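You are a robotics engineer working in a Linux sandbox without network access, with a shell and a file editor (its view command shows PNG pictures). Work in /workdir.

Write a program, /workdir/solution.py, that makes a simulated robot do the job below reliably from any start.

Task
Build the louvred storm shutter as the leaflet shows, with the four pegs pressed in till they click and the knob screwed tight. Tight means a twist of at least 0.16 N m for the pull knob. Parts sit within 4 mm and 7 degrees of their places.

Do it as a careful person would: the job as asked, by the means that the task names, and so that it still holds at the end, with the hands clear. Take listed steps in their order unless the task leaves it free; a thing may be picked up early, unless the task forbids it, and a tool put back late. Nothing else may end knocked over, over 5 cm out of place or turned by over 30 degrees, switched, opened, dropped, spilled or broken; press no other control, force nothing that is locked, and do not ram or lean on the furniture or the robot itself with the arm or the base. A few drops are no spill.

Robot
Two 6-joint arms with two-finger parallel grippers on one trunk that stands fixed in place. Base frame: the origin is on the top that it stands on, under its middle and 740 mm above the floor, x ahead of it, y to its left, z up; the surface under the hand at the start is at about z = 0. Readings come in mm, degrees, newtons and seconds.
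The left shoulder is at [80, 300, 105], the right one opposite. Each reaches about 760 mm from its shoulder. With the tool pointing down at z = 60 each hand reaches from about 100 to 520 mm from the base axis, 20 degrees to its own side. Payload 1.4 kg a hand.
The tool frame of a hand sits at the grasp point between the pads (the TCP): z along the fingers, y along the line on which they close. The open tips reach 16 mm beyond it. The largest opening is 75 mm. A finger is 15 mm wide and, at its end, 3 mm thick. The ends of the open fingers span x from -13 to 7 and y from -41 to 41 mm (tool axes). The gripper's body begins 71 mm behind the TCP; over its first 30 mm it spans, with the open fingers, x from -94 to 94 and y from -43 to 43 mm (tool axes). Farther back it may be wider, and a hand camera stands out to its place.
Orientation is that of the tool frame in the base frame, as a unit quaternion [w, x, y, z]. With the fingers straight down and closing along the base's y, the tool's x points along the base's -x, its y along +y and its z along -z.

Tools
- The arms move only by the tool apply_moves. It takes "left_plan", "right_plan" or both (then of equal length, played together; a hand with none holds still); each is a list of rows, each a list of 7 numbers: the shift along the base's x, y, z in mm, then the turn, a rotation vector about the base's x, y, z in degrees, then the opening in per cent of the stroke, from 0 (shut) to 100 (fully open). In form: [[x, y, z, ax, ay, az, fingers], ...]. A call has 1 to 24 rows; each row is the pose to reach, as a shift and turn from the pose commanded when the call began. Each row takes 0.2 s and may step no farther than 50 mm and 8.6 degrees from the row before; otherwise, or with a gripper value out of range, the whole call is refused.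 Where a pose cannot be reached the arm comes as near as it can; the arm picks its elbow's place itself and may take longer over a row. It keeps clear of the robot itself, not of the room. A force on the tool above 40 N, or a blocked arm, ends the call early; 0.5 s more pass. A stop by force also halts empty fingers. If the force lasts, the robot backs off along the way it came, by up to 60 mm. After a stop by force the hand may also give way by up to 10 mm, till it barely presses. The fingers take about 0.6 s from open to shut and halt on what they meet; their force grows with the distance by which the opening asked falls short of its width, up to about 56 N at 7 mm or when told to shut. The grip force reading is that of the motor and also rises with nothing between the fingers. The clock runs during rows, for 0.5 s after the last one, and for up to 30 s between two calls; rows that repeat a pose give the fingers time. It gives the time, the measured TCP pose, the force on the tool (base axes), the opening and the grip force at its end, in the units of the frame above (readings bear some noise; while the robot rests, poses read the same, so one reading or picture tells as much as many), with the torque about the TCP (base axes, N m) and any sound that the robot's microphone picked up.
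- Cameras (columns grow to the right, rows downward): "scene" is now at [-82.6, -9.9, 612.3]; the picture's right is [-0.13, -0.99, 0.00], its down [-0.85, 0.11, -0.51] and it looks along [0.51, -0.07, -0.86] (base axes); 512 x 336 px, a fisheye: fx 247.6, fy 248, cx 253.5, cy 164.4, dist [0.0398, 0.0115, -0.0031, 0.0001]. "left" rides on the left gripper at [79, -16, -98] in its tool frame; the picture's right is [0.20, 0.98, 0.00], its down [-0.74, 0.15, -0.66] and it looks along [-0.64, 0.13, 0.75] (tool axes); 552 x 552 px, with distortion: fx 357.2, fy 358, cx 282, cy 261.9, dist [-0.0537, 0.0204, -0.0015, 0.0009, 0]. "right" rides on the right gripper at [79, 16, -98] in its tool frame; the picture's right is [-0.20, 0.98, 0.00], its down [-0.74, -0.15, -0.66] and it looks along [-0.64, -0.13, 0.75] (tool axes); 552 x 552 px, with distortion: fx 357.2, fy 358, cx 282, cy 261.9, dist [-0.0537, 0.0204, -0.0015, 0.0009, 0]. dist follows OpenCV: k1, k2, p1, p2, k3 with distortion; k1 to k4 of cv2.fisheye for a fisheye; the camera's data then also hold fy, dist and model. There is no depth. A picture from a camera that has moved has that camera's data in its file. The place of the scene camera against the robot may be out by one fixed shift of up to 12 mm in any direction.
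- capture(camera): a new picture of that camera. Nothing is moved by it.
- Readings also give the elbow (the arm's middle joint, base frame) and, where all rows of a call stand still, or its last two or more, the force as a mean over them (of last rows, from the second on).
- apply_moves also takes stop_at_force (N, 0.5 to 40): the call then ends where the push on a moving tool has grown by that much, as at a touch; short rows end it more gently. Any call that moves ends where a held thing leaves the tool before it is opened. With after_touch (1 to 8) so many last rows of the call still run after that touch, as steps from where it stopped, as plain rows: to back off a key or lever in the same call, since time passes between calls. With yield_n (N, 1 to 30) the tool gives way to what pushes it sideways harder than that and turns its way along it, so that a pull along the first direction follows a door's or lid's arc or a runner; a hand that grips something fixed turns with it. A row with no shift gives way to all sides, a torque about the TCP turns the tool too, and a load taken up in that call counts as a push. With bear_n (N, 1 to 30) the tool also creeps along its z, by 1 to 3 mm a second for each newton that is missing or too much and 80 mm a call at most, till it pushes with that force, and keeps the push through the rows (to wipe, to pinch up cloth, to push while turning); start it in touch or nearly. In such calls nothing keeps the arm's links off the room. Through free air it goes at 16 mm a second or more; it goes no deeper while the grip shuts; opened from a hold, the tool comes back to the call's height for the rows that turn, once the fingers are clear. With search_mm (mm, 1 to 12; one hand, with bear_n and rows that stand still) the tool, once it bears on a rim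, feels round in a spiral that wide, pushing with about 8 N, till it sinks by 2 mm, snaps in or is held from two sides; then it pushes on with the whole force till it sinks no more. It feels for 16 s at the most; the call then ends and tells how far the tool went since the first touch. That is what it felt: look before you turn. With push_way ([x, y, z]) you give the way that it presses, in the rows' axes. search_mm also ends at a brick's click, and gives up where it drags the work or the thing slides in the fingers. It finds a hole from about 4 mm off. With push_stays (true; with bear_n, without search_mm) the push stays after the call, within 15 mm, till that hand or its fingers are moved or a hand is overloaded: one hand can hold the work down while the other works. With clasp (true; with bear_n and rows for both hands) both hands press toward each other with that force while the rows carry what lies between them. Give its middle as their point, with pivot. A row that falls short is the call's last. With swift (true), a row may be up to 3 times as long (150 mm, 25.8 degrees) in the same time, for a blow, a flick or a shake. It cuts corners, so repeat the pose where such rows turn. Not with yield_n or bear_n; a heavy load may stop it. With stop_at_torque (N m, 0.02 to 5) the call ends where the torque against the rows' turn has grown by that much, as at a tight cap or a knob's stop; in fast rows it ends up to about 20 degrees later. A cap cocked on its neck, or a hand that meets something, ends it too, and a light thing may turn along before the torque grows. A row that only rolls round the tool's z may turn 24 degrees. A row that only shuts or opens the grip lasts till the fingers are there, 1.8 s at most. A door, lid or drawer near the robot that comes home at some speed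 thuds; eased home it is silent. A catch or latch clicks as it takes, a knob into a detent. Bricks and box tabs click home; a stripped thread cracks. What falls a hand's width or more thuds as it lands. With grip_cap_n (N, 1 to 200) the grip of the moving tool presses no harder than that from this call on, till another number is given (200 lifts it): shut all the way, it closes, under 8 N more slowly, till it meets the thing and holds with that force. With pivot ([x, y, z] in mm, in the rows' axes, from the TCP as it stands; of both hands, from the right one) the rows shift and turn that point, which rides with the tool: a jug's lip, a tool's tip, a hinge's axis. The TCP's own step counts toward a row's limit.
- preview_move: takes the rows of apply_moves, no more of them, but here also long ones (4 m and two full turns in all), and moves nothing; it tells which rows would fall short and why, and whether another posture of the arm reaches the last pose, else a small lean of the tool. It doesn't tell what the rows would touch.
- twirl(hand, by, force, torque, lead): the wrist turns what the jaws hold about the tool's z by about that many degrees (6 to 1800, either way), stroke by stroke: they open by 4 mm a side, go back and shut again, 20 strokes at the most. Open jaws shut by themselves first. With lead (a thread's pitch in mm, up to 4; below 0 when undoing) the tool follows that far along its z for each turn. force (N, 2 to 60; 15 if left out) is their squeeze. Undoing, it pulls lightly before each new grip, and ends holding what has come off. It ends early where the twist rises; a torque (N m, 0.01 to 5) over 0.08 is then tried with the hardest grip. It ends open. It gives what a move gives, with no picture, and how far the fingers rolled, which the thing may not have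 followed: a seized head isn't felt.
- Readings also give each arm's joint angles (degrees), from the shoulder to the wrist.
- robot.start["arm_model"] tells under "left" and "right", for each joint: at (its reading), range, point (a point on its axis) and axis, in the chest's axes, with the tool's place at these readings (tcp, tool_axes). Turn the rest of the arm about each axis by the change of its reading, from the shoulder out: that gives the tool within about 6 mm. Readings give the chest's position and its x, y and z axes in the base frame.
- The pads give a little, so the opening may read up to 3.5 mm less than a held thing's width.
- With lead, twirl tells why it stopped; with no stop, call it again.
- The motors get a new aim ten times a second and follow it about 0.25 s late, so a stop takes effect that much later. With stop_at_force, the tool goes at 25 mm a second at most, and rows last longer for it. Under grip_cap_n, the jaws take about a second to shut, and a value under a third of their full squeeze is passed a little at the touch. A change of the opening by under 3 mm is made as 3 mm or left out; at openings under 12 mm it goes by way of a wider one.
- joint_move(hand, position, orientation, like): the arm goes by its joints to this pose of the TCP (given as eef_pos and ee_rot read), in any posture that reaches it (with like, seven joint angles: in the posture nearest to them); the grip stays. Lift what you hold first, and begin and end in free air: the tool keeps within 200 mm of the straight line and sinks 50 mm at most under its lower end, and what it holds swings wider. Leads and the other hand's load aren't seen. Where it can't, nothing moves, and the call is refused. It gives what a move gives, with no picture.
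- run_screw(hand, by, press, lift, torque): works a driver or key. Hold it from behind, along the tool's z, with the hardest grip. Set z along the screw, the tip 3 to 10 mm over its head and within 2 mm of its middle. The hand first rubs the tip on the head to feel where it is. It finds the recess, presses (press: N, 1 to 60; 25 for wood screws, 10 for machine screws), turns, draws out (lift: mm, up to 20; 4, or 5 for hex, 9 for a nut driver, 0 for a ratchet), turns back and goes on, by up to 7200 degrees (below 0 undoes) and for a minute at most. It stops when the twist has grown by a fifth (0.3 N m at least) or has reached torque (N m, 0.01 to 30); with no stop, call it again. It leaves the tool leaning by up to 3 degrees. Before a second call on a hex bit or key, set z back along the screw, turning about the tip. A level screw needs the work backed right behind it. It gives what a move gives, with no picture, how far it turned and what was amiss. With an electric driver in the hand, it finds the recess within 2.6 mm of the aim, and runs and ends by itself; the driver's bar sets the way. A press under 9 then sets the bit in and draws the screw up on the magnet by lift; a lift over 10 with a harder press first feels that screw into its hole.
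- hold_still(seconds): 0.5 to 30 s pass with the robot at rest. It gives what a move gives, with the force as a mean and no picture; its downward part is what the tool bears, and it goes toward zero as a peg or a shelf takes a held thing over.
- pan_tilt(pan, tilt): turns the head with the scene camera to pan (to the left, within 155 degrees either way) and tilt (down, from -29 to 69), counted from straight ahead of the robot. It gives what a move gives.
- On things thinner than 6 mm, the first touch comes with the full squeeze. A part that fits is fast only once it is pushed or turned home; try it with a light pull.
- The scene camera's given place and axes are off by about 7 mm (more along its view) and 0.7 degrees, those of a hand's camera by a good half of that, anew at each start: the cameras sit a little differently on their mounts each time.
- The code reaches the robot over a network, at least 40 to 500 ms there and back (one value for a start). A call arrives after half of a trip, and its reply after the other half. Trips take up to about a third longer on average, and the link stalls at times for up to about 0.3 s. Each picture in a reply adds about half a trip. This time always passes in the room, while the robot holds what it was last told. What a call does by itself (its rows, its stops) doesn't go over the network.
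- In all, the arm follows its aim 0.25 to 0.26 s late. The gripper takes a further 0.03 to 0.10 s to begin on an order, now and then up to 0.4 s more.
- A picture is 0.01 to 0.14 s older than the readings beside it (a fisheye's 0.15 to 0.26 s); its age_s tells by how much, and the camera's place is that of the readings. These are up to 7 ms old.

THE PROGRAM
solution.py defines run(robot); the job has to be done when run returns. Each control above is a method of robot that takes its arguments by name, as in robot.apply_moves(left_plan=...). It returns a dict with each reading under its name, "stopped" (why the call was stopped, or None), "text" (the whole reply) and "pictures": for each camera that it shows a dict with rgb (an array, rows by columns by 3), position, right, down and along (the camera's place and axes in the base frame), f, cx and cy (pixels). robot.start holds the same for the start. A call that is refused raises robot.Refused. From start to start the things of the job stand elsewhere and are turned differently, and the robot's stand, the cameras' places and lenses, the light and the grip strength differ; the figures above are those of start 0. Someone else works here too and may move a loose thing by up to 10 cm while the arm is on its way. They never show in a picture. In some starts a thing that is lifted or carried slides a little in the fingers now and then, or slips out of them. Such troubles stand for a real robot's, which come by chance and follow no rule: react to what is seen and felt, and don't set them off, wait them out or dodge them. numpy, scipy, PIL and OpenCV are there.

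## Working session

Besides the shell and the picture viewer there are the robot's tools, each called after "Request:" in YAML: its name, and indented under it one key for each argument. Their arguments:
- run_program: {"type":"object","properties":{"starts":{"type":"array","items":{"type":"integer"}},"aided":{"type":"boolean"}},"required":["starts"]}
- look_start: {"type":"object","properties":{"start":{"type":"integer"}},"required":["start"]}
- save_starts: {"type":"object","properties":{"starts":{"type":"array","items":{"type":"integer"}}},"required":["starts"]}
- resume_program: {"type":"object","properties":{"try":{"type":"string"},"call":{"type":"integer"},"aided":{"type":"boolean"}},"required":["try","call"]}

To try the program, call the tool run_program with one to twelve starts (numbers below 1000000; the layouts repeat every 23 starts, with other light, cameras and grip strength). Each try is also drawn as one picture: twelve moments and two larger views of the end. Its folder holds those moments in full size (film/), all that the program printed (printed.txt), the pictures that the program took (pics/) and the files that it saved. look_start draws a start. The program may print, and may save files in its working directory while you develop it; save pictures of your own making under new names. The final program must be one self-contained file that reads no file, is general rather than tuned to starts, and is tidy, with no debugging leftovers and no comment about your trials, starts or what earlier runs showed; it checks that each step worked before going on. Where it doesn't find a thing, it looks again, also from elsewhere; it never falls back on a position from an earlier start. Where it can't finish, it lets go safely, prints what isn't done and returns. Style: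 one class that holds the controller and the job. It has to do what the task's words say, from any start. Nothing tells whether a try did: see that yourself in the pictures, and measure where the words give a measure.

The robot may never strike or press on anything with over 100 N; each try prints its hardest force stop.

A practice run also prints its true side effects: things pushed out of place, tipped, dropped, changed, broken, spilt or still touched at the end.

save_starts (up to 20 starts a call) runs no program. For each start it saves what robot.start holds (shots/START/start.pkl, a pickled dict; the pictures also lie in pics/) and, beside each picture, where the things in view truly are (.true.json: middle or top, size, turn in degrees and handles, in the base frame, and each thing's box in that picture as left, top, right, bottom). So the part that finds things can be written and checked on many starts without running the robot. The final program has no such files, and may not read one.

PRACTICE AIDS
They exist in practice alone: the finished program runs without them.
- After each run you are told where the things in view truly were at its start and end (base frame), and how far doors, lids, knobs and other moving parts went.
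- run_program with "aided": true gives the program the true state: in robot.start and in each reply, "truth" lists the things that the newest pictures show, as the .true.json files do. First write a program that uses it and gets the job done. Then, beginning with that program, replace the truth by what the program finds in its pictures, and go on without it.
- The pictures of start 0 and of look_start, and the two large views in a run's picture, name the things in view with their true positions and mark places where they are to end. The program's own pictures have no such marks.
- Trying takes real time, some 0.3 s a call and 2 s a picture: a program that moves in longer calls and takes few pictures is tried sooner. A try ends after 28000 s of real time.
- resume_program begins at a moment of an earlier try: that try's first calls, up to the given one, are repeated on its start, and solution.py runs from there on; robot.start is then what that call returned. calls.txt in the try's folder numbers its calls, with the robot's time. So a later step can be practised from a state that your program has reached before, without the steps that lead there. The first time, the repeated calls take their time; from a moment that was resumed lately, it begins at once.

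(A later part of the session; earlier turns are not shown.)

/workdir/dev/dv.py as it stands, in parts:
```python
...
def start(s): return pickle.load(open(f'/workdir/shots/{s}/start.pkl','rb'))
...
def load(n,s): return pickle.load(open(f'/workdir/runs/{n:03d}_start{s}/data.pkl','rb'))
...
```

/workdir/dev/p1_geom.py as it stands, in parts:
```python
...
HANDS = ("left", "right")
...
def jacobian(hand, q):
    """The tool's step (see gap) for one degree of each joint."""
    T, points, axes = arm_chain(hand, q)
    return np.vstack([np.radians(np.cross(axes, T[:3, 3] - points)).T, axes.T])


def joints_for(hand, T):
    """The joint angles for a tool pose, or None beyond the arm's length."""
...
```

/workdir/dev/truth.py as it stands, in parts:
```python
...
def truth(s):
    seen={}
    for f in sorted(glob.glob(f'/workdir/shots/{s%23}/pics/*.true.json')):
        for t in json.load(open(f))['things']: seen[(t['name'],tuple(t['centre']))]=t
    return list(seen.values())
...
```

```bash
cd /workdir; cat dev/dv.py; cat dev/ctl0.py; cat dev/kin_fit.py; cat dev/truth.py
```

```text
import pickle,glob,json,os,sys,time
exec(open('/workdir/dev/p1_geom.py').read()); exec(open('/workdir/dev/p2_vision.py').read())
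np.set_printoptions(precision=2,suppress=True,linewidth=170)
def given_pose(pic):
    T=shift(pic['position']); u,_,v=np.linalg.svd(np.c_[pic['right'],pic['down'],pic['along']]); T[:3,:3]=u@v; return T
def read_pose(r,h):
    q=r[h+'_ee_rot']; T=shift(r[h+'_eef_pos']); T[:3,:3]=Rotation.from_quat([*q[1:],q[0]]).as_matrix(); return T
def shots(n): return pickle.load(open(glob.glob(f'/workdir/runs/{n:03d}_*/data.pkl')[0],'rb'))['shots']
def start(s): return pickle.load(open(f'/workdir/shots/{s}/start.pkl','rb'))
def draw(pic,fits,k=1,text='',gain=1.2):
    im=cv2.resize(np.clip(pic.rgb[...,::-1]*gain,0,255).astype(np.uint8),None,fx=k,fy=k,interpolation=cv2.INTER_CUBIC)
    for f in fits:
        if not hasattr(f,'marks'): continue
        for p,g in zip(f.marks[0],f.marks[2]):
            cv2.circle(im,tuple(np.round(((p+.5)*k-.5)*8).astype(int).tolist()),8 if k>1 else 6,(0,255,0) if g else (0,0,255),-1,cv2.LINE_AA,3)
    if not pic.fisheye: im=im[::-1,::-1].copy()
    cv2.putText(im,text,(5,20),0,.6,(0,255,255),2); return im
def grid(ims,cols,out='/workdir/v/a.png'):
    ims=list(ims)
    H=max(i.shape[0] for i in ims);W=max(i.shape[1] for i in ims)
    ims=[cv2.copyMakeBorder(i,0,H-i.shape[0],0,W-i.shape[1],0) for i in ims]
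    while len(ims)%cols: ims.append(ims[0]*0)
    cv2.imwrite(out,np.vstack([np.hstack(ims[i:i+cols]) for i in range(0,len(ims),cols)]))
exec(open('/workdir/dev/p3_things.py').read())
def load(n,s): return pickle.load(open(f'/workdir/runs/{n:03d}_start{s}/data.pkl','rb'))
def calib(h,data,w):
    m=nominal_mount(h); pic=Picture(data,m); G=Shape('dark',gripper_solids(h,w),2.0)
    c=m[:3,3]; A=np.eye(6); A[:3,3:]=np.radians(np.cross(np.eye(3),c)).T; tr=A.T@np.diag([1/4**2]*3+[1/.3**2]*3)@A
    f=max((pic.fit(G,shift(d),tr,reach=30) for d in np.vstack([np.zeros(3),6*np.eye(3),-6*np.eye(3)])),key=lambda f:f.count)
    f=pic.fit(G,f.pose,tr,reach=6)
    return inverse(f.pose)@m,f

import pickle
np.set_printoptions(precision=2,suppress=True,linewidth=170)
def read_pose(r,h):
    q=r[h+'_ee_rot']; T=shift(r[h+'_eef_pos']); T[:3,:3]=Rotation.from_quat([*q[1:],q[0]]).as_matrix(); return T
class Ctl:
    def __init__(s,robot):
        s.r=robot; s.last=dict(robot.start); s.log=[]; s.shots=[]
        s.cmd={h:read_pose(robot.start,h) for h in HANDS}; s.grip={h:100.0 for h in HANDS}
    def q(s,h): return np.delete(s.last[h+'_joint angles'],2)
    def note(s,res,tag=''):
        s.last={**s.last,**res}
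        s.log.append({k:v for k,v in res.items() if k not in('pictures','truth')}|{'cmd':dict(s.cmd),'tag':tag}); return res
    def rows(s,h,Ts,tag='',**kw):
        rows=[[*map(float,gap(s.cmd[h],T)),float(s.grip[h])] for T in Ts]
        res=s.r.apply_moves(**{h+'_plan':rows},**kw); s.cmd[h]=Ts[-1]; s.note(res,tag)
        if res['stopped']: print('STOPPED',res['stopped']); s.cmd[h]=read_pose(res,h)
        return res
    def move(s,h,T,grip=None,step=35,astep=7.5,hold=1,**kw):
        if grip is not None: s.grip[h]=grip
        d=gap(s.cmd[h],T); n=max(1,math.ceil(length(d[:3])/step),math.ceil(length(d[3:])/astep))
        Ts=[nudged(s.cmd[h],d*i/n) for i in range(1,n+1)]+[T]*hold
        for k in range(0,len(Ts),20):
            res=s.rows(h,Ts[k:k+20],**kw)
            if res['stopped']: break
        return res
    def shot(s,cam,tag=''):
        res=s.r.capture(camera=cam); s.note(res,'shot'); pic=res['pictures'][cam]
        s.shots.append({'cam':cam,'tag':tag,'pic':pic,'read':{k:v for k,v in s.last.items() if k not in('pictures','arm_model')},'cmd':dict(s.cmd)})
        return pic
    def save(s): pickle.dump({'log':s.log,'shots':s.shots},open('data.pkl','wb'))
from dv import *
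out=pickle.load(open('tour.pkl','rb'))
FR={13:[313,-160,0],20:[313,40,0]}
def grav(h,q):
    T,pts,ax=arm_chain(h,q); 
    ms=[(1.2,(pts[1]+pts[2])/2,2),(1.0,(pts[2]+pts[3])/2,3),(.45,(pts[3]+pts[4])/2,4),(.4,pts[4],5),(.9,apply(T,[0,0,-110]),6)]
    return np.array([sum(np.cross(c-pts[j],[0,0,-9.81e-3*m])@ax[j] for m,c,n in ms if j<n) for j in range(6)])
def feats(h,r,src,kinds):
    q=r[src]; T=forward(h,q); J=jacobian(h,q); _,pts,ax=arm_chain(h,q); C={}
    def rot(a,p): return np.r_[np.radians(np.cross(a,T[:3,3]-p)),a]
    C['off']=(list(J.T),2.)
    C['base']=([np.r_[e,0,0,0] for e in np.eye(3)],2.)
    C['baser']=([rot(e,pts[0]) for e in (X,Y)],.5)
    C['tool']=([np.r_[T[:3,i],0,0,0] for i in range(3)],1.)
    C['toolr']=([rot(T[:3,i],apply(T,[79,0,-98])) for i in range(3)],.3)
    g=grav(h,q); C['grav']=([J[:,j]*g[j] for j in range(1,6)],.5)
    C['gain']=([J[:,j]*(q[j]-[0,10,100,50,90,0][j])/50 for j in range(6)],.5)
    C['len']=([np.r_[unit(pts[i+1]-pts[i]),0,0,0] for i in (1,2,3)],1.)
    C['twist']=([rot(np.cross(ax[j],ax[j+1] if abs(ax[j]@ax[j+1])<.9 else unit(pts[j+1]-pts[j])),pts[j+1]) for j in range(5)]+[rot(unit(pts[j+1]-pts[j]),pts[j+1]) for j in (1,2)],.3)
    C['dir']=([J[:,j]*r['dir'][j] for j in range(6)],.3)
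    C['sin']=([J[:,j]*f(math.radians(q[j])) for j in range(6) for f in (math.sin,math.cos)],.5)
    cols=[c*C[k][1] for k in kinds for c in C[k][0]]; sc=[(k,C[k][1]) for k in kinds for c in C[k][0]]
    return np.array(cols).T,gap(T,r['T']),sc
def solve(h,rows,src,kinds,show=False):
    A,b=[],[]
    W=np.diag([1/.4]*3+[1/.1]*3)
    for r in rows:
        a,e,sc=feats(h,r,src,kinds); A.append(W@a); b.append(W@e)
    A=np.array(A); b=np.array(b); n=A.shape[2]; res=[]
    for i in range(0,len(rows)):
        k=[j for j in range(len(rows)) if rows[j]['grp']!=rows[i]['grp']]
        a=A[k].reshape(-1,n); x=np.linalg.solve(a.T@a+np.eye(n),a.T@b[k].ravel()); res.append(np.linalg.solve(W,b[i]-A[i]@x))
    a=A.reshape(-1,n); x=np.linalg.solve(a.T@a+np.eye(n),a.T@b.ravel())
    if show:
        for k in kinds: print('    ',k,np.array([v*s[1] for v,s in zip(x,sc) if s[0]==k]))
    return np.sqrt((np.array(res)**2).mean(0))
sets={}
for (s,h),rows in out.items():
    for i,r in enumerate(rows):
        r['grp']=i//3; d=r['q']-rows[i-1]['q']; r['dir']=np.where(np.abs(d)>.25,np.sign(d),rows[i-1].get('dir',0)*(i%3>0))
    sets[s,h]=[r for r in rows if r['n']>300 and r['share']>.7 and r['qt'] is not None and r['tag']!='big']
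if __name__=='__main__':
  for (s,h),rows in sets.items():
    print(s,h,len(rows))
    for src,kinds in (('q',['off']),('q',['off','base']),('q',['off','base','grav']),('qr',['off','base','grav']),('q',['off','base','grav','dir']),('q',['off','base','grav','dir','tool','toolr']),('q',['off','base','baser','grav','dir','tool','toolr']),('q',['off','base','baser','grav','dir','tool','toolr','len','twist']),('q',['off','base','baser','grav','dir','tool','toolr','gain']),('qr',['off','base','baser','grav','dir','tool','toolr','gain']),('q',['off','base','baser','grav','dir','tool','toolr','gain','len','twist','sin'])):
        print('  ',solve(h,rows,src,kinds),src,' '.join(kinds))
    solve(h,rows,'q',['off','base','baser','grav','dir','tool','toolr','gain'],True)
import json,glob
def truth(s):
    seen={}
    for f in sorted(glob.glob(f'/workdir/shots/{s%23}/pics/*.true.json')):
        for t in json.load(open(f))['things']: seen[(t['name'],tuple(t['centre']))]=t
    return list(seen.values())
if __name__=='__main__':
    rows=[]
    for s in range(23):
        T=truth(s); g=lambda n:[t for t in T if t['name']==n]
        f=lambda t:'(%d,%d)'%tuple(t['centre'][:2])
        fr=(g('shutter frame') or [dict(centre=[0,999])])[0]
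        rows.append((fr['centre'][1],f"{s:2d} F{f(fr)} H{' '.join(f(t)+str(int(t['yaw'])) for t in g('slat holder'))} S {' '.join(f(t)+'%d/%d'%(t['yaw'],t['tilt']) for t in g('cover strip'))} P {' '.join(f(t)+str(int(t['yaw'])) for t in g('shutter peg'))} K {' '.join(f(t) for t in g('pull knob'))}"))
    for r in sorted(rows): print(r[1])
```

```bash
cd /workdir/dev; python truth.py; cat /workdir/shots/0/pics/000_scene.true.json | head -c 2500; echo; cat x7.py; cat frame_ba.py; cat sheet.py zoom.py
```

```text
 1 F(313,-360) H S (320,-596)-1/0 (320,-650)-1/0 P (126,-512)44 (126,-740)-171 (673,-615)-38 (217,-848)-97 K (407,-836)
11 F(263,-310) H S (168,-630)176/5 (552,-689)-159/0 P (265,-767)89 (50,-449)-56 (74,-495)-159 (432,-788)-12 K (50,-763)
 2 F(313,-260) H(344,78)-89 S (225,-487)4/5 (372,-541)3/0 P (318,-773)139 (494,-449)87 (75,-593)-169 K (494,-327)
 3 F(313,-260) H(360,105)-84 S (520,-281)-82/0 (361,-545)-1/0 P (84,-520)175 (110,-451)-53 (58,-653)-26 K 
 5 F(313,-260) H(237,114)-113 S (339,-494)-173/0 (376,-564)11/0 P (383,-742)171 (42,-477)-128 (54,-586)-74 K 
 6 F(313,-260) H(442,101)-90 S (224,-760)-22/0 (134,-517)-171/3 P (143,-607)151 (91,-436)-93 (500,-369)-94 K (642,-637)
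14 F(313,-260) H(276,65)-96 S (179,-477)178/0 (317,-570)3/0 P (71,-542)134 K (474,-361)
18 F(313,-260) H S (320,-477)179/3 (590,-597)84/0 P (184,-574)123 (331,-720)-140 (227,-736)34 (484,-425)58 K (51,-536)
15 F(263,-210) H(252,137)-110 S (143,-438)4/4 (288,-512)0/0 P (93,-503)-123 (523,-481)16 (191,-700)175 (439,-434)29 K 
 7 F(313,-160) H(340,187)-90 S (310,-417)-2/0 (308,-471)-2/0 P (136,-584)-94 (509,-240)-63 (549,-534)166 K (431,-534)
13 F(313,-160) H(239,200)-89 S (291,-418)-4/0 (310,-675)17/0 P (80,-427)153 (489,-188)-23 (506,-298)54 K (473,-363)
17 F(313,-160) H(408,212)-54 S (294,-398)-5/0 (259,-468)177/0 P (112,-525)63 (444,-478)-174 (476,-556)-41 (467,-242)-28 K (312,-655)
22 F(313,-60) H(386,297)-65 S (298,-281)173/28 (338,-362)0/0 P (424,-569)-175 (555,-390)-141 K (614,-411)
20 F(313,40) H(245,378)-67 S (271,-211)-3/0 (269,-265)-3/0 P (274,-417)-62 (145,-93)-105 (103,-433)-162 K 
10 F(313,240) H S (124,20)85/0 (462,-118)-81/14 P (293,-225)139 (175,-244)-105 (200,-25)-167 (474,116)-156 K (655,-6)
 0 F(0,999) H(295,273)-96 S (295,-289)1/0 (296,-343)1/0 P (480,-382)97 (29,-166)-167 (143,-530)126 (502,-162)72 K (543,-330)
 4 F(0,999) H S (188,-491)-5/4 (338,-562)0/0 P (412,-743)-43 (558,-669)18 (470,-500)-168 (154,-558)150 K (555,-426)
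 8 F(0,999) H(328,464)-88 S (210,-72)-5/90 (306,-161)3/0 P (508,-308)-34 (340,-269)-99 (186,-317)-145 (484,-115)77 K (545,-146)
 9 F(0,999) H(373,396)-76 S (301,-178)-180/0 (275,-274)-1/0 P (91,-124)42 (26,-140)-179 (365,-467)-78 (354,-382)-178 K (279,-428)
12 F(0,999) H(394,390)-79 S (338,-208)0/0 (338,-262)0/0 P (565,-306)-106 (545,-237)46 (519,-131)69 (48,-143)-112 K (350,-469)
16 F(0,999) H S (286,-169)-3/0 (283,-223)-3/0 P (261,-411)129 (495,-276)-51 (432,-320)-15 (468,-95)154 K (487,-390)
19 F(0,999) H S (297,-502)173/0 (338,-562)0/0 P (81,-633)-47 (150,-575)-136 (484,-629)-73 (468,-424)-47 K (538,-596)
21 F(0,999) H(198,75)-129 S (433,-571)-179/0 (236,-772)-151/0 P (119,-571)-125 (446,-665)-137 K (538,-427)
{"time_s": 0.0, "things": [{"name": "louvre slat", "centre": [305.0, 366.0, 29.0], "size": [6.0, 197.0, 41.0], "yaw": -96.0, "tilt": 0, "foot_top_z": [8.0, 49.0], "box": [106, 140, 127, 204]}, {"name": "louvre slat", "centre": [302.0, 335.0, 29.0], "size": [6.0, 197.0, 41.0], "yaw": -96.0, "tilt": 0, "foot_top_z": [8.0, 49.0], "box": [113, 140, 136, 205]}, {"name": "louvre slat", "centre": [299.0, 304.0, 29.0], "size": [6.0, 197.0, 41.0], "yaw": -96.0, "tilt": 0, "foot_top_z": [8.0, 49.0], "box": [123, 140, 144, 205]}, {"name": "louvre slat", "centre": [295.0, 273.0, 29.0], "size": [6.0, 197.0, 41.0], "yaw": -96.0, "tilt": 0, "foot_top_z": [8.0, 49.0], "box": [133, 140, 154, 205]}, {"name": "louvre slat", "centre": [292.0, 242.0, 29.0], "size": [6.0, 197.0, 41.0], "yaw": -96.0, "tilt": 0, "foot_top_z": [8.0, 49.0], "box": [143, 139, 163, 206]}, {"name": "louvre slat", "centre": [289.0, 211.0, 29.0], "size": [6.0, 197.0, 41.0], "yaw": -96.0, "tilt": 0, "foot_top_z": [8.0, 49.0], "box": [153, 138, 171, 205]}, {"name": "louvre slat", "centre": [286.0, 181.0, 29.0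], "size": [6.0, 197.0, 41.0], "yaw": -96.0, "tilt": 0, "foot_top_z": [8.0, 49.0], "box": [164, 138, 180, 205]}, {"name": "cover strip", "centre": [295.0, -289.0, 20.0], "size": [294.0, 20.0, 12.0], "yaw": 1.0, "tilt": 0, "foot_top_z": [14.0, 26.0], "box": [315, 114, 351, 197]}, {"name": "cover strip", "centre": [296.0, -343.0, 20.0], "size": [294.0, 20.0, 12.0], "yaw": 1.0, "tilt": 0, "foot_top_z": [14.0, 26.0], "box": [330, 112, 363, 187]}, {"name": "shutter peg", "centre": [480.0, -382.0, 8.0], "size": [16.0, 16.0, 41.0], "yaw": 97.0, "tilt": 90, "foot_top_z": [0.0, 16.0]}, {"name": "shutter peg", "centre": [29.0, -166.0, 8.0], "size": [16.0, 16.0, 41.0], "yaw": -167.0, "tilt": 90, "foot_top_z": [-2.0, 18.0], "box": [304, 243, 321, 253]}, {"name": "shutter peg", "centre": [143.0, -530.0, 8.0], "size": [16.0, 16.0, 41.0], "yaw": 126.0, "tilt": 90, "foot_top_z": [-2.0, 18.0], "box": [408, 181, 420, 192]}, {"name": "shutter peg", "centre": [502.0, -162.0, 8.0], "size": [16.0, 16.0, 41.0], "yaw": 72.0, "tilt": 90, "foot_top_z": [-2.0, 18.0]}, {"name": "pull knob", "centre": [543.0, -330.0, 14.0], "size": [28.0, 28.0, 28.0], "yaw": -124.0, "tilt": 0, "foot_top_z": [0.0, 28.0]}, {"name": "slat holder", "centre": [295.0, 273.0, 11.0], "size": [222.0, 140.0, 22.0], "yaw": -96.0, "tilt": 0, "foot_top_z": [0.0, 22.0], "box": [112, 151, 185, 198]}, {"name": "bead rest", "centre": [295.0, -316.0, 7.0], "size":
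def run(robot):
    c=Ctl(robot)
    def jm(h,q):
        G=forward(h,np.array(q,float)); r=Rotation.from_matrix(G[:3,:3]).as_quat(); c.cmd[h]=G
        try: c.note(robot.joint_move(hand=h,position=G[:3,3].tolist(),orientation=[r[3],*r[:3]],like=np.insert(q,2,0).tolist()))
        except robot.Refused as e: print('refused',e)
        if c.last['stopped']: print(c.last['stopped'])
    for h in HANDS: q=c.q(h); jm(h,[q[0],-20,110,50,90,0])
    for h in HANDS: jm(h,[95,-20,110,50,90,0])
    for pan,tilt in ((35,55),(0,55),(-42,52)):
        robot.pan_tilt(pan=pan,tilt=tilt); c.shot('scene')
    jm('right',[-25,-20,110,50,90,0]); c.shot('scene')
    c.shots[-1]['truth']=[s['read']['truth'] for s in c.shots]
    c.save()
from frame_fit import *
from scipy.spatial import cKDTree
def refine(build,P0,views,lens=True,its=4,prior=2.0,fixed=()):
    """views: list of (pic,T,others,lensgroup)"""
    P=dict(P0); names=[n for n in P if n not in fixed]; groups=sorted({v[3] for v in views}); Ts=[v[1] for v in views]
    for it in range(its):
        F=build(**P); D=[]
        for n in names:
            G=build(**{**P,n:P[n]+0.02}); t=cKDTree(np.hstack([G.points,3*np.abs(G.tangents)]))
            d,i=t.query(np.hstack([F.points,3*np.abs(F.tangents)])); D.append((G.points[i]-F.points)/0.02*(d<0.3)[:,None])
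        D=np.array(D); N=len(names); n0=N+4*len(groups); H=np.zeros((n0+6*len(views),)*2); g=np.zeros(len(H)); allm=[]
        for k,(pic,_,others,grp) in enumerate(views):
            f=pic.fit(F,Ts[k],trusting(Ts[k],10,3),others,reach=25 if it==0 else 4); T=Ts[k]=f.pose
            if f.count<10: continue
            _,found,good,idx,across=f.marks; found,idx,across=found[good],idx[good],across[good]
            pts=apply(T,F.points[idx]); px=pic.project(pts); miss=((found-px)*across).sum(1); allm.append(miss)
            rate=np.column_stack([((pic.project(pts+.1*e)-px)*across).sum(1)*10 for e in np.eye(3)])
            J=np.zeros((len(miss),len(H))); J[:,n0+6*k:n0+6*k+6]=np.hstack([rate,np.radians(np.cross(pts-T[:3,3],rate))])
            J[:,:N]=np.einsum('pmk,mk->mp',D[:,idx]@T[:3,:3].T,rate)
            o=N+4*groups.index(grp); rel=px-pic.K[:2,2]
            if lens: J[:,o]=(rel*across).sum(1)/100; J[:,o+1:o+3]=across; J[:,o+3]=(rel*across).sum(1)*(rel**2).sum(1)/357**2/100
            w=1/(1+(miss/.4)**2)/.4**2/4
            H+=J.T@(J*w[:,None]); g+=J.T@(w*miss)
        H+=np.diag([1/prior**2]*N+[1/9]*(4*len(groups))+[1e-3]*(6*len(views)))
        x=np.linalg.solve(H,g); sd=np.sqrt(np.diag(np.linalg.inv(H)))
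        for n,d in zip(names,x): P[n]+=d
        for k,v in enumerate(views):
            o=N+4*groups.index(v[3]); K=v[0].K; K[0,0]*=1+x[o]/100; K[1,1]*=1+x[o]/100; K[:2,2]+=x[o+1:o+3]; v[0].dist=v[0].dist+[x[o+3]/100,0,0,0,0]
            Ts[k]=nudged(Ts[k],x[n0+6*k:n0+6*k+6])
        m=np.concatenate(allm); print(it,len(m),m.std().round(3),np.median(np.abs(m)).round(3))
    print({n:(round(P[n],2),round(s,2)) for n,s in zip(names,sd.tolist())} if 0 else ', '.join(f'{n}={P[n]:.2f}({s:.2f})' for n,s in zip(names,sd)))
    for grp in groups:
        v=[v for v in views if v[3]==grp][0][0]; o=N+4*groups.index(grp); print(grp,v.K[0,0],v.K[:2,2],v.dist[0],sd[o:o+4])
    return P,Ts
if __name__=='__main__':
  for lens in (False,True):
    views=[(Picture(s['pic'],given_pose(s['pic'])),shift([313,-160,0]),[],0) for s in shots(4)[6:17]]
    refine(frame,P0,views,lens)
import sys,cv2,glob,numpy as np,os
def sheet(files,out,cols=3,flip=True,scale=1.0):
    ims=[]
    for f in files:
        im=cv2.imread(f)
        if flip and 'scene' not in f and im.shape[0]==im.shape[1]: im=im[::-1,::-1].copy()
        if scale!=1: im=cv2.resize(im,None,fx=scale,fy=scale,interpolation=cv2.INTER_AREA if scale<1 else cv2.INTER_CUBIC)
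        cv2.putText(im,os.path.basename(f)[:-4],(5,18),0,0.55,(0,0,255),2); ims.append(im)
    H=max(i.shape[0] for i in ims);W=max(i.shape[1] for i in ims)
    ims=[cv2.copyMakeBorder(i,0,H-i.shape[0],0,W-i.shape[1],0) for i in ims]
    while len(ims)%cols: ims.append(ims[0]*0)
    cv2.imwrite(out,np.vstack([np.hstack(ims[i:i+cols]) for i in range(0,len(ims),cols)]))
if __name__=='__main__':
    run=glob.glob(f'/workdir/runs/{int(sys.argv[1]):03d}_*')[0]
    fs=sorted(glob.glob(run+'/pics/*.png'),key=lambda f:int(os.path.basename(f).split('_')[0]))
    a,b=int(sys.argv[2]),int(sys.argv[3])
    fs=[f for f in fs if a<=int(os.path.basename(f).split('_')[0])<=b]
    sheet(fs,'/workdir/v/a.png' if len(sys.argv)<7 else sys.argv[6],int(sys.argv[4]) if len(sys.argv)>4 else 3,scale=float(sys.argv[5]) if len(sys.argv)>5 else 1)
import sys,cv2,numpy as np
def zoom(f,x0,y0,x1,y1,k,out,gain=1.0):
    im=cv2.imread(f)
    if im.shape[0]==im.shape[1]: im=im[::-1,::-1]
    im=cv2.resize(np.ascontiguousarray(im[y0:y1,x0:x1]),None,fx=k,fy=k,interpolation=cv2.INTER_CUBIC)
    im=np.clip(im*gain,0,255).astype(np.uint8)
    for x in range(-(-x0//20)*20,x1,20):
        X=int((x-x0+.5)*k); cv2.line(im,(X,0),(X,8),(0,255,255),1); cv2.putText(im,str(x),(X-12,20),0,0.4,(0,255,255),1)
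    for y in range(-(-y0//20)*20,y1,20):
        Y=int((y-y0+.5)*k); cv2.line(im,(0,Y),(8,Y),(0,255,255),1); cv2.putText(im,str(y),(10,Y+4),0,0.4,(0,255,255),1)
    cv2.imwrite(out,im)
if __name__=='__main__':
    a=sys.argv; zoom(a[1],*map(int,a[2:7]),a[7],float(a[8]) if len(a)>8 else 1)
```

View /workdir/start0/pics/000_scene.png

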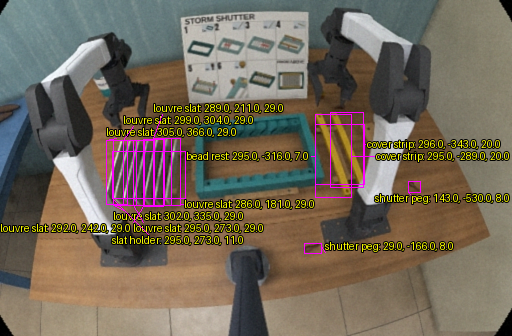

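```bash
cd /workdir/dev; cat tour.py | head -40; python - <<'E'
from truth import *
from dv import *
names={}
for s in range(23):
    T=truth(s); 
    for t in T: names.setdefault(t['name'],t)
    g=lambda n:' '.join('(%d,%d)%d'%(*t['centre'][:2],t['yaw']) for t in T if n in t['name'])
    print(s,'F',g('frame'),'| rest',g('rest'),'| block',g('block'),'| leaf',g('leaflet'),'| tin',g('tin'))
for n,t in names.items(): print(n,t['size'],{k:v for k,v in t.items() if k not in('name','size','centre','box')})
r=start(0); print(r.keys()); print(r['left_ee_rot'],r['left_eef_pos'],r['left_joint angles']); print({k:v for k,v in r['pictures']['left'].items() if k!='rgb'})
E
```

```text
from dv import *
out={}
for s,fr in ((13,[313,-160,0]),(20,[313,40,0])):
    S=load(6,s)['shots']; F=shift(fr)
    for h in HANDS:
        sh=[x for x in S if x['cam']==h]
        ms=[calib(h,x['pic'],74.9) for x in sh[:12:3]]
        for m,f in ms: print(s,h,gap(nominal_mount(h),m),f.count)
        m=max(ms,key=lambda a:a[1].count)[0]; G=Shape('dark',gripper_solids(h,74.9),2.0); rows=[]; last=np.eye(4)
        for x in sh:
            R=read_pose(x['read'],h); pic=Picture(x['pic'],R@m)
            f=max((pic.fit(FRAME,g,trusting(F,10,3),[(G,R)],reach=r) for g,r in ((F,30),(last@F,20),(F,60))),key=lambda f:f.count)
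            T=F@inverse(f.pose)@R
            if f.count>150: last=f.pose@inverse(F)
            q=np.delete(x['read'][h+'_joint angles'],2); qt=joints_for(h,T)
            rows.append(dict(q=q,qr=joints_for(h,R),qt=qt,qc=joints_for(h,x['cmd'][h]),T=T,R=R,n=f.count,share=f.share,tag=x['tag'],ev=f.evidence,fp=f.pose))
        out[s,h]=rows
pickle.dump(out,open('tour.pkl','wb'))
for r in out[13,'right'][:24]: print(r['tag'][:1],r['n'],round(r['share'],2),r['q'],'dq',r['qt']-r['q'],'lag',r['qc']-r['q'])
0 F  | rest (295,-316)-89 | block  | leaf  | tin 
1 F (313,-360)-90 | rest  | block  | leaf (631,-238)-85 | tin 
2 F (313,-260)-90 | rest (338,-535)-90 | block  | leaf  | tin 
3 F (313,-260)-90 | rest (361,-518)-91 | block  | leaf (687,-260)-91 | tin 
4 F  | rest (338,-535)-90 | block (293,-645)-90 | leaf  | tin 
5 F (313,-260)-90 | rest (371,-537)-79 | block  | leaf (654,-377)-84 | tin 
6 F (313,-260)-90 | rest (338,-535)-90 | block  | leaf  | tin 
7 F (313,-160)-90 | rest (309,-444)-92 | block  | leaf  | tin 
8 F  | rest  | block (271,-239)-86 | leaf  | tin 
9 F  | rest (275,-247)-91 | block (243,-345)-90 | leaf  | tin 
10 F (313,240)-90 | rest  | block (293,-145)-90 | leaf  | tin 
11 F (263,-310)-90 | rest  | block  | leaf (643,-294)-97 | tin 
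12 F  | rest (338,-235)-90 | block  | leaf  | tin 
13 F (313,-160)-90 | rest (289,-445)-94 | block  | leaf  | tin 
14 F (313,-260)-90 | rest (315,-543)-87 | block  | leaf (623,-169)-93 | tin (738,290)-80
15 F (263,-210)-90 | rest  | block  | leaf (538,-179)-91 | tin 
16 F  | rest (285,-196)-93 | block (293,-295)-90 | leaf  | tin 
17 F (313,-160)-90 | rest  | block  | leaf  | tin 
18 F (313,-260)-90 | rest (360,-536)-85 | block  | leaf  | tin 
19 F  | rest (338,-535)-90 | block (293,-645)-90 | leaf  | tin 
20 F (313,40)-90 | rest (270,-238)-93 | block (293,-345)-90 | leaf  | tin 
21 F  | rest (338,-535)-89 | block (293,-645)-90 | leaf  | tin (738,290)-80
22 F (313,-60)-90 | rest (338,-335)-90 | block (293,-445)-90 | leaf  | tin 
louvre slat [6.0, 197.0, 41.0] {'yaw': -96.0, 'tilt': 0, 'foot_top_z': [8.0, 49.0]}
cover strip [294.0, 20.0, 12.0] {'yaw': 1.0, 'tilt': 0, 'foot_top_z': [14.0, 26.0]}
shutter peg [16.0, 16.0, 41.0] {'yaw': 97.0, 'tilt': 90, 'foot_top_z': [0.0, 16.0]}
pull knob [28.0, 28.0, 28.0] {'yaw': -124.0, 'tilt': 0, 'foot_top_z': [0.0, 28.0]}
slat holder [222.0, 140.0, 22.0] {'yaw': -96.0, 'tilt': 0, 'foot_top_z': [0.0, 22.0]}
bead rest [100.0, 196.0, 14.0] {'yaw': -89.0, 'tilt': 0, 'foot_top_z': [0.0, 14.0]}
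shutter frame [340.0, 230.0, 59.0] {'yaw': -90.0, 'tilt': 0, 'foot_top_z': [0.0, 59.0]}
leaflet [420.0, 193.0, 265.0] {'yaw': -85.0, 'tilt': 0, 'foot_top_z': [0.0, 265.0]}
peg block [50.0, 190.0, 22.0] {'yaw': -90.0, 'tilt': 0, 'foot_top_z': [0.0, 22.0]}
paint tin [104.0, 104.0, 105.0] {'yaw': -80.0, 'tilt': 0, 'foot_top_z': [0.0, 105.0]}
dict_keys(['stopped', 'text', 't', 'left_eef_pos', 'left_ee_rot', 'left_wrist_force', 'left_torque', 'left_width', 'left_finger_force', 'left_joint angles', 'left_elbow', 'right_eef_pos', 'right_ee_rot', 'right_wrist_force', 'right_torque', 'right_width', 'right_finger_force', 'right_joint angles', 'right_elbow', 'chest position', 'chest axes', 'head pan, tilt', 'pictures', 'arm_model'])
[0.002, -0.003, 1.0, -0.01] [400.3, 292.0, 115.2] [0.6, 24.9, 0.0, 76.3, 78.5, 88.9, 1.1]
{'position': array([322.2, 276.9, 211.7]), 'right': array([-0.21,  0.98, -0.02]), 'down': array([0.74, 0.17, 0.65]), 'along': array([ 0.64,  0.12, -0.76]), 'f': 357.2, 'cx': 282.0, 'cy': 261.9, 'fy': 358.0, 'dist': array([-0.05,  0.02, -0.  ,  0.  ,  0.  ]), 'model': 'radial', 'age_s': 0.029}
```

```bash
cd /workdir/dev; python kin_fit.py | head -40; cat lagfit.py | head -40; python - <<'E'
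from dv import *
L=load(10,12)['log']
print(L[3]['text'])
E
```

```text
13 left 32
   [1.69 1.17 2.18 0.34 0.31 0.36] q off
   [1.88 1.11 2.14 0.25 0.3  0.34] q off base
   [1.56 0.96 2.11 0.23 0.27 0.32] q off base grav
   [1.52 0.95 2.11 0.23 0.26 0.32] qr off base grav
   [0.87 0.72 2.01 0.21 0.26 0.26] q off base grav dir
   [0.93 0.75 1.9  0.21 0.22 0.26] q off base grav dir tool toolr
   [0.55 0.44 0.58 0.12 0.14 0.09] q off base baser grav dir tool toolr
   [0.53 0.44 0.57 0.12 0.15 0.09] q off base baser grav dir tool toolr len twist
   [0.53 0.42 0.58 0.12 0.15 0.09] q off base baser grav dir tool toolr gain
   [0.48 0.36 0.58 0.13 0.15 0.1 ] qr off base baser grav dir tool toolr gain
   [0.52 0.42 0.57 0.13 0.17 0.09] q off base baser grav dir tool toolr gain len twist sin
     off [ 0.14  0.59  0.76 -0.58  0.64 -2.24]
     base [ 0.69 -1.27  0.7 ]
     baser [ 0.01 -1.31]
     grav [ 0.06 -0.03  0.55  0.41 -0.17]
     dir [-0.18 -0.07 -0.04 -0.06 -0.1  -0.06]
     tool [-0.06 -0.11 -0.51]
     toolr [ 0.08 -0.    0.07]
     gain [ 0.05 -0.05  0.17  0.35 -0.07 -0.01]
13 right 32
   [2.28 1.59 1.63 0.45 0.4  0.26] q off
   [1.3  1.05 1.34 0.41 0.39 0.2 ] q off base
   [1.3  1.25 1.31 0.42 0.33 0.2 ] q off base grav
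   [1.38 1.32 1.27 0.42 0.33 0.21] qr off base grav
   [1.19 0.88 1.36 0.41 0.32 0.11] q off base grav dir
   [0.65 0.89 1.23 0.36 0.29 0.12] q off base grav dir tool toolr
   [0.54 0.28 0.68 0.14 0.19 0.09] q off base baser grav dir tool toolr
   [0.62 0.37 0.71 0.13 0.2  0.09] q off base baser grav dir tool toolr len twist
   [0.58 0.32 0.62 0.15 0.19 0.08] q off base baser grav dir tool toolr gain
   [0.62 0.37 0.57 0.17 0.19 0.09] qr off base baser grav dir tool toolr gain
   [0.65 0.37 0.52 0.14 0.18 0.1 ] q off base baser grav dir tool toolr gain len twist sin
     off [ 0.38  0.91  0.45 -0.88  1.83  2.24]
     base [-1.8   1.23  0.51]
     baser [ 0.06 -1.15]
     grav [-0.02  0.01  0.65  0.81  0.02]
     dir [-0.18 -0.06 -0.03 -0.05 -0.07 -0.05]
     tool [-0.06  0.28 -0.67]
     toolr [-0.05  0.01 -0.  ]
     gain [ 0.14  0.57 -0.05  0.04  0.11 -0.11]
from kin_fit import *
for s in (7,12):
    L=load(10,s)['log']
    for h in HANDS:
        for m in 'JA':
            ll=[l for l in L if l['tag'].startswith(f'{m} {h}')]
            q=np.array([np.delete(l[h+'_joint angles'],2) for l in ll]); lag=np.array([joints_for(h,l['cmd'][h]) for l in ll])-q
            d=(lag.reshape(-1,2,2,6)[:,1]-lag.reshape(-1,2,2,6)[:,0]).reshape(-1,6)/2**.5
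            qq=q.reshape(-1,2,2,6)[:,1].reshape(-1,6)
            print(s,h,m,'repeat',d.std(0),'cart',np.std([jacobian(h,a)@b for a,b in zip(qq,d)],0)[:3])
            if m=='J':
                g=np.array([grav(h,x) for x in q]); sg=np.sign(lag)
                for j in range(6):
                    A=np.c_[sg[:,j],sg[:,j]*np.abs(g[:,j]),np.ones(len(g)),g[:,j]]; x=np.linalg.solve(A.T@A+np.diag([1e-6,.05,1e-6,.05]),A.T@lag[:,j])
                    print('     j',j,x,'res',(lag[:,j]-A@x).std().round(2),'g',g[:,j].min().round(1),g[:,j].max().round(1))
t: 4.2
left_eef_pos: [322.9, 426.7, 136.3]
left_ee_rot: [0.379, -0.127, 0.903, 0.159]
left_wrist_force: [0.1, -1.6, 1.9]
left_torque: [0.07, -0.13, 0.1]
left_width: 74.9
left_finger_force: 0.0
left_joint angles: [-20.0, -29.3, 0.0, 134.7, 26.6, 98.0, -7.7]
left_elbow: [-42.0, 263.0, 334.9]
right_eef_pos: [399.0, -292.2, 122.2]
right_ee_rot: [-0.006, 0.003, 1.0, 0.011]
right_wrist_force: [-0.1, 0.6, 0.4]
right_torque: [0.0, 0.02, -0.01]
right_width: 74.9
right_finger_force: 0.2
right_joint angles: [0.6, 25.6, 0.0, 73.8, 81.2, 88.7, 0.9]
right_elbow: [194.1, -298.9, 342.9]
chest position: [-0.0, -0.2, 105.0]
chest axes: [[1.0, 0.0, 0.0], [0.0, 1.0, 0.0], [0.0, 0.0, 1.0]]
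head pan, tilt: [10.3, 59.4]
```

```bash
cd /workdir/dev; python - <<'E'
from dv import *
for s in (7,12):
  L=load(10,s)['log']
  for h in HANDS:
    A=[];B=[]
    for l in L:
        if not l['tag'].startswith(('A '+h,'J '+h)): continue
        q=np.delete(l[h+'_joint angles'],2); J=jacobian(h,q)
        tau=np.degrees(J[:3].T@np.array(l[h+'_wrist_force']))/1000+J[3:].T@np.array(l[h+'_torque'])
        A.append(joints_for(h,l['cmd'][h])-q); B.append(tau)
    A=np.array(A);B=np.array(B)
    print(s,h,len(A),'K Nm/rad',np.degrees((A*B).sum(0)/(A*A).sum(0)),'corr',np.array([np.corrcoef(A[:,j],B[:,j])[0,1] for j in range(6)]))
E
```

```text
7 left 72 K Nm/rad [-15.08 -16.37 -60.6  -13.55  -0.16  -4.56] corr [-0.36 -0.44 -0.87 -0.41 -0.02 -0.71]
7 right 72 K Nm/rad [-31.04  10.21 -75.17  -8.49  -3.07  -5.29] corr [-0.42  0.33 -0.86 -0.21 -0.3  -0.69]
12 left 72 K Nm/rad [-23.88 -17.96 -62.63 -13.09   1.25  -4.31] corr [-0.58 -0.42 -0.89 -0.43  0.16 -0.65]
12 right 72 K Nm/rad [-29.73   9.55 -72.95  -8.35  -3.04  -5.07] corr [-0.36  0.3  -0.85 -0.18 -0.36 -0.7 ]
```

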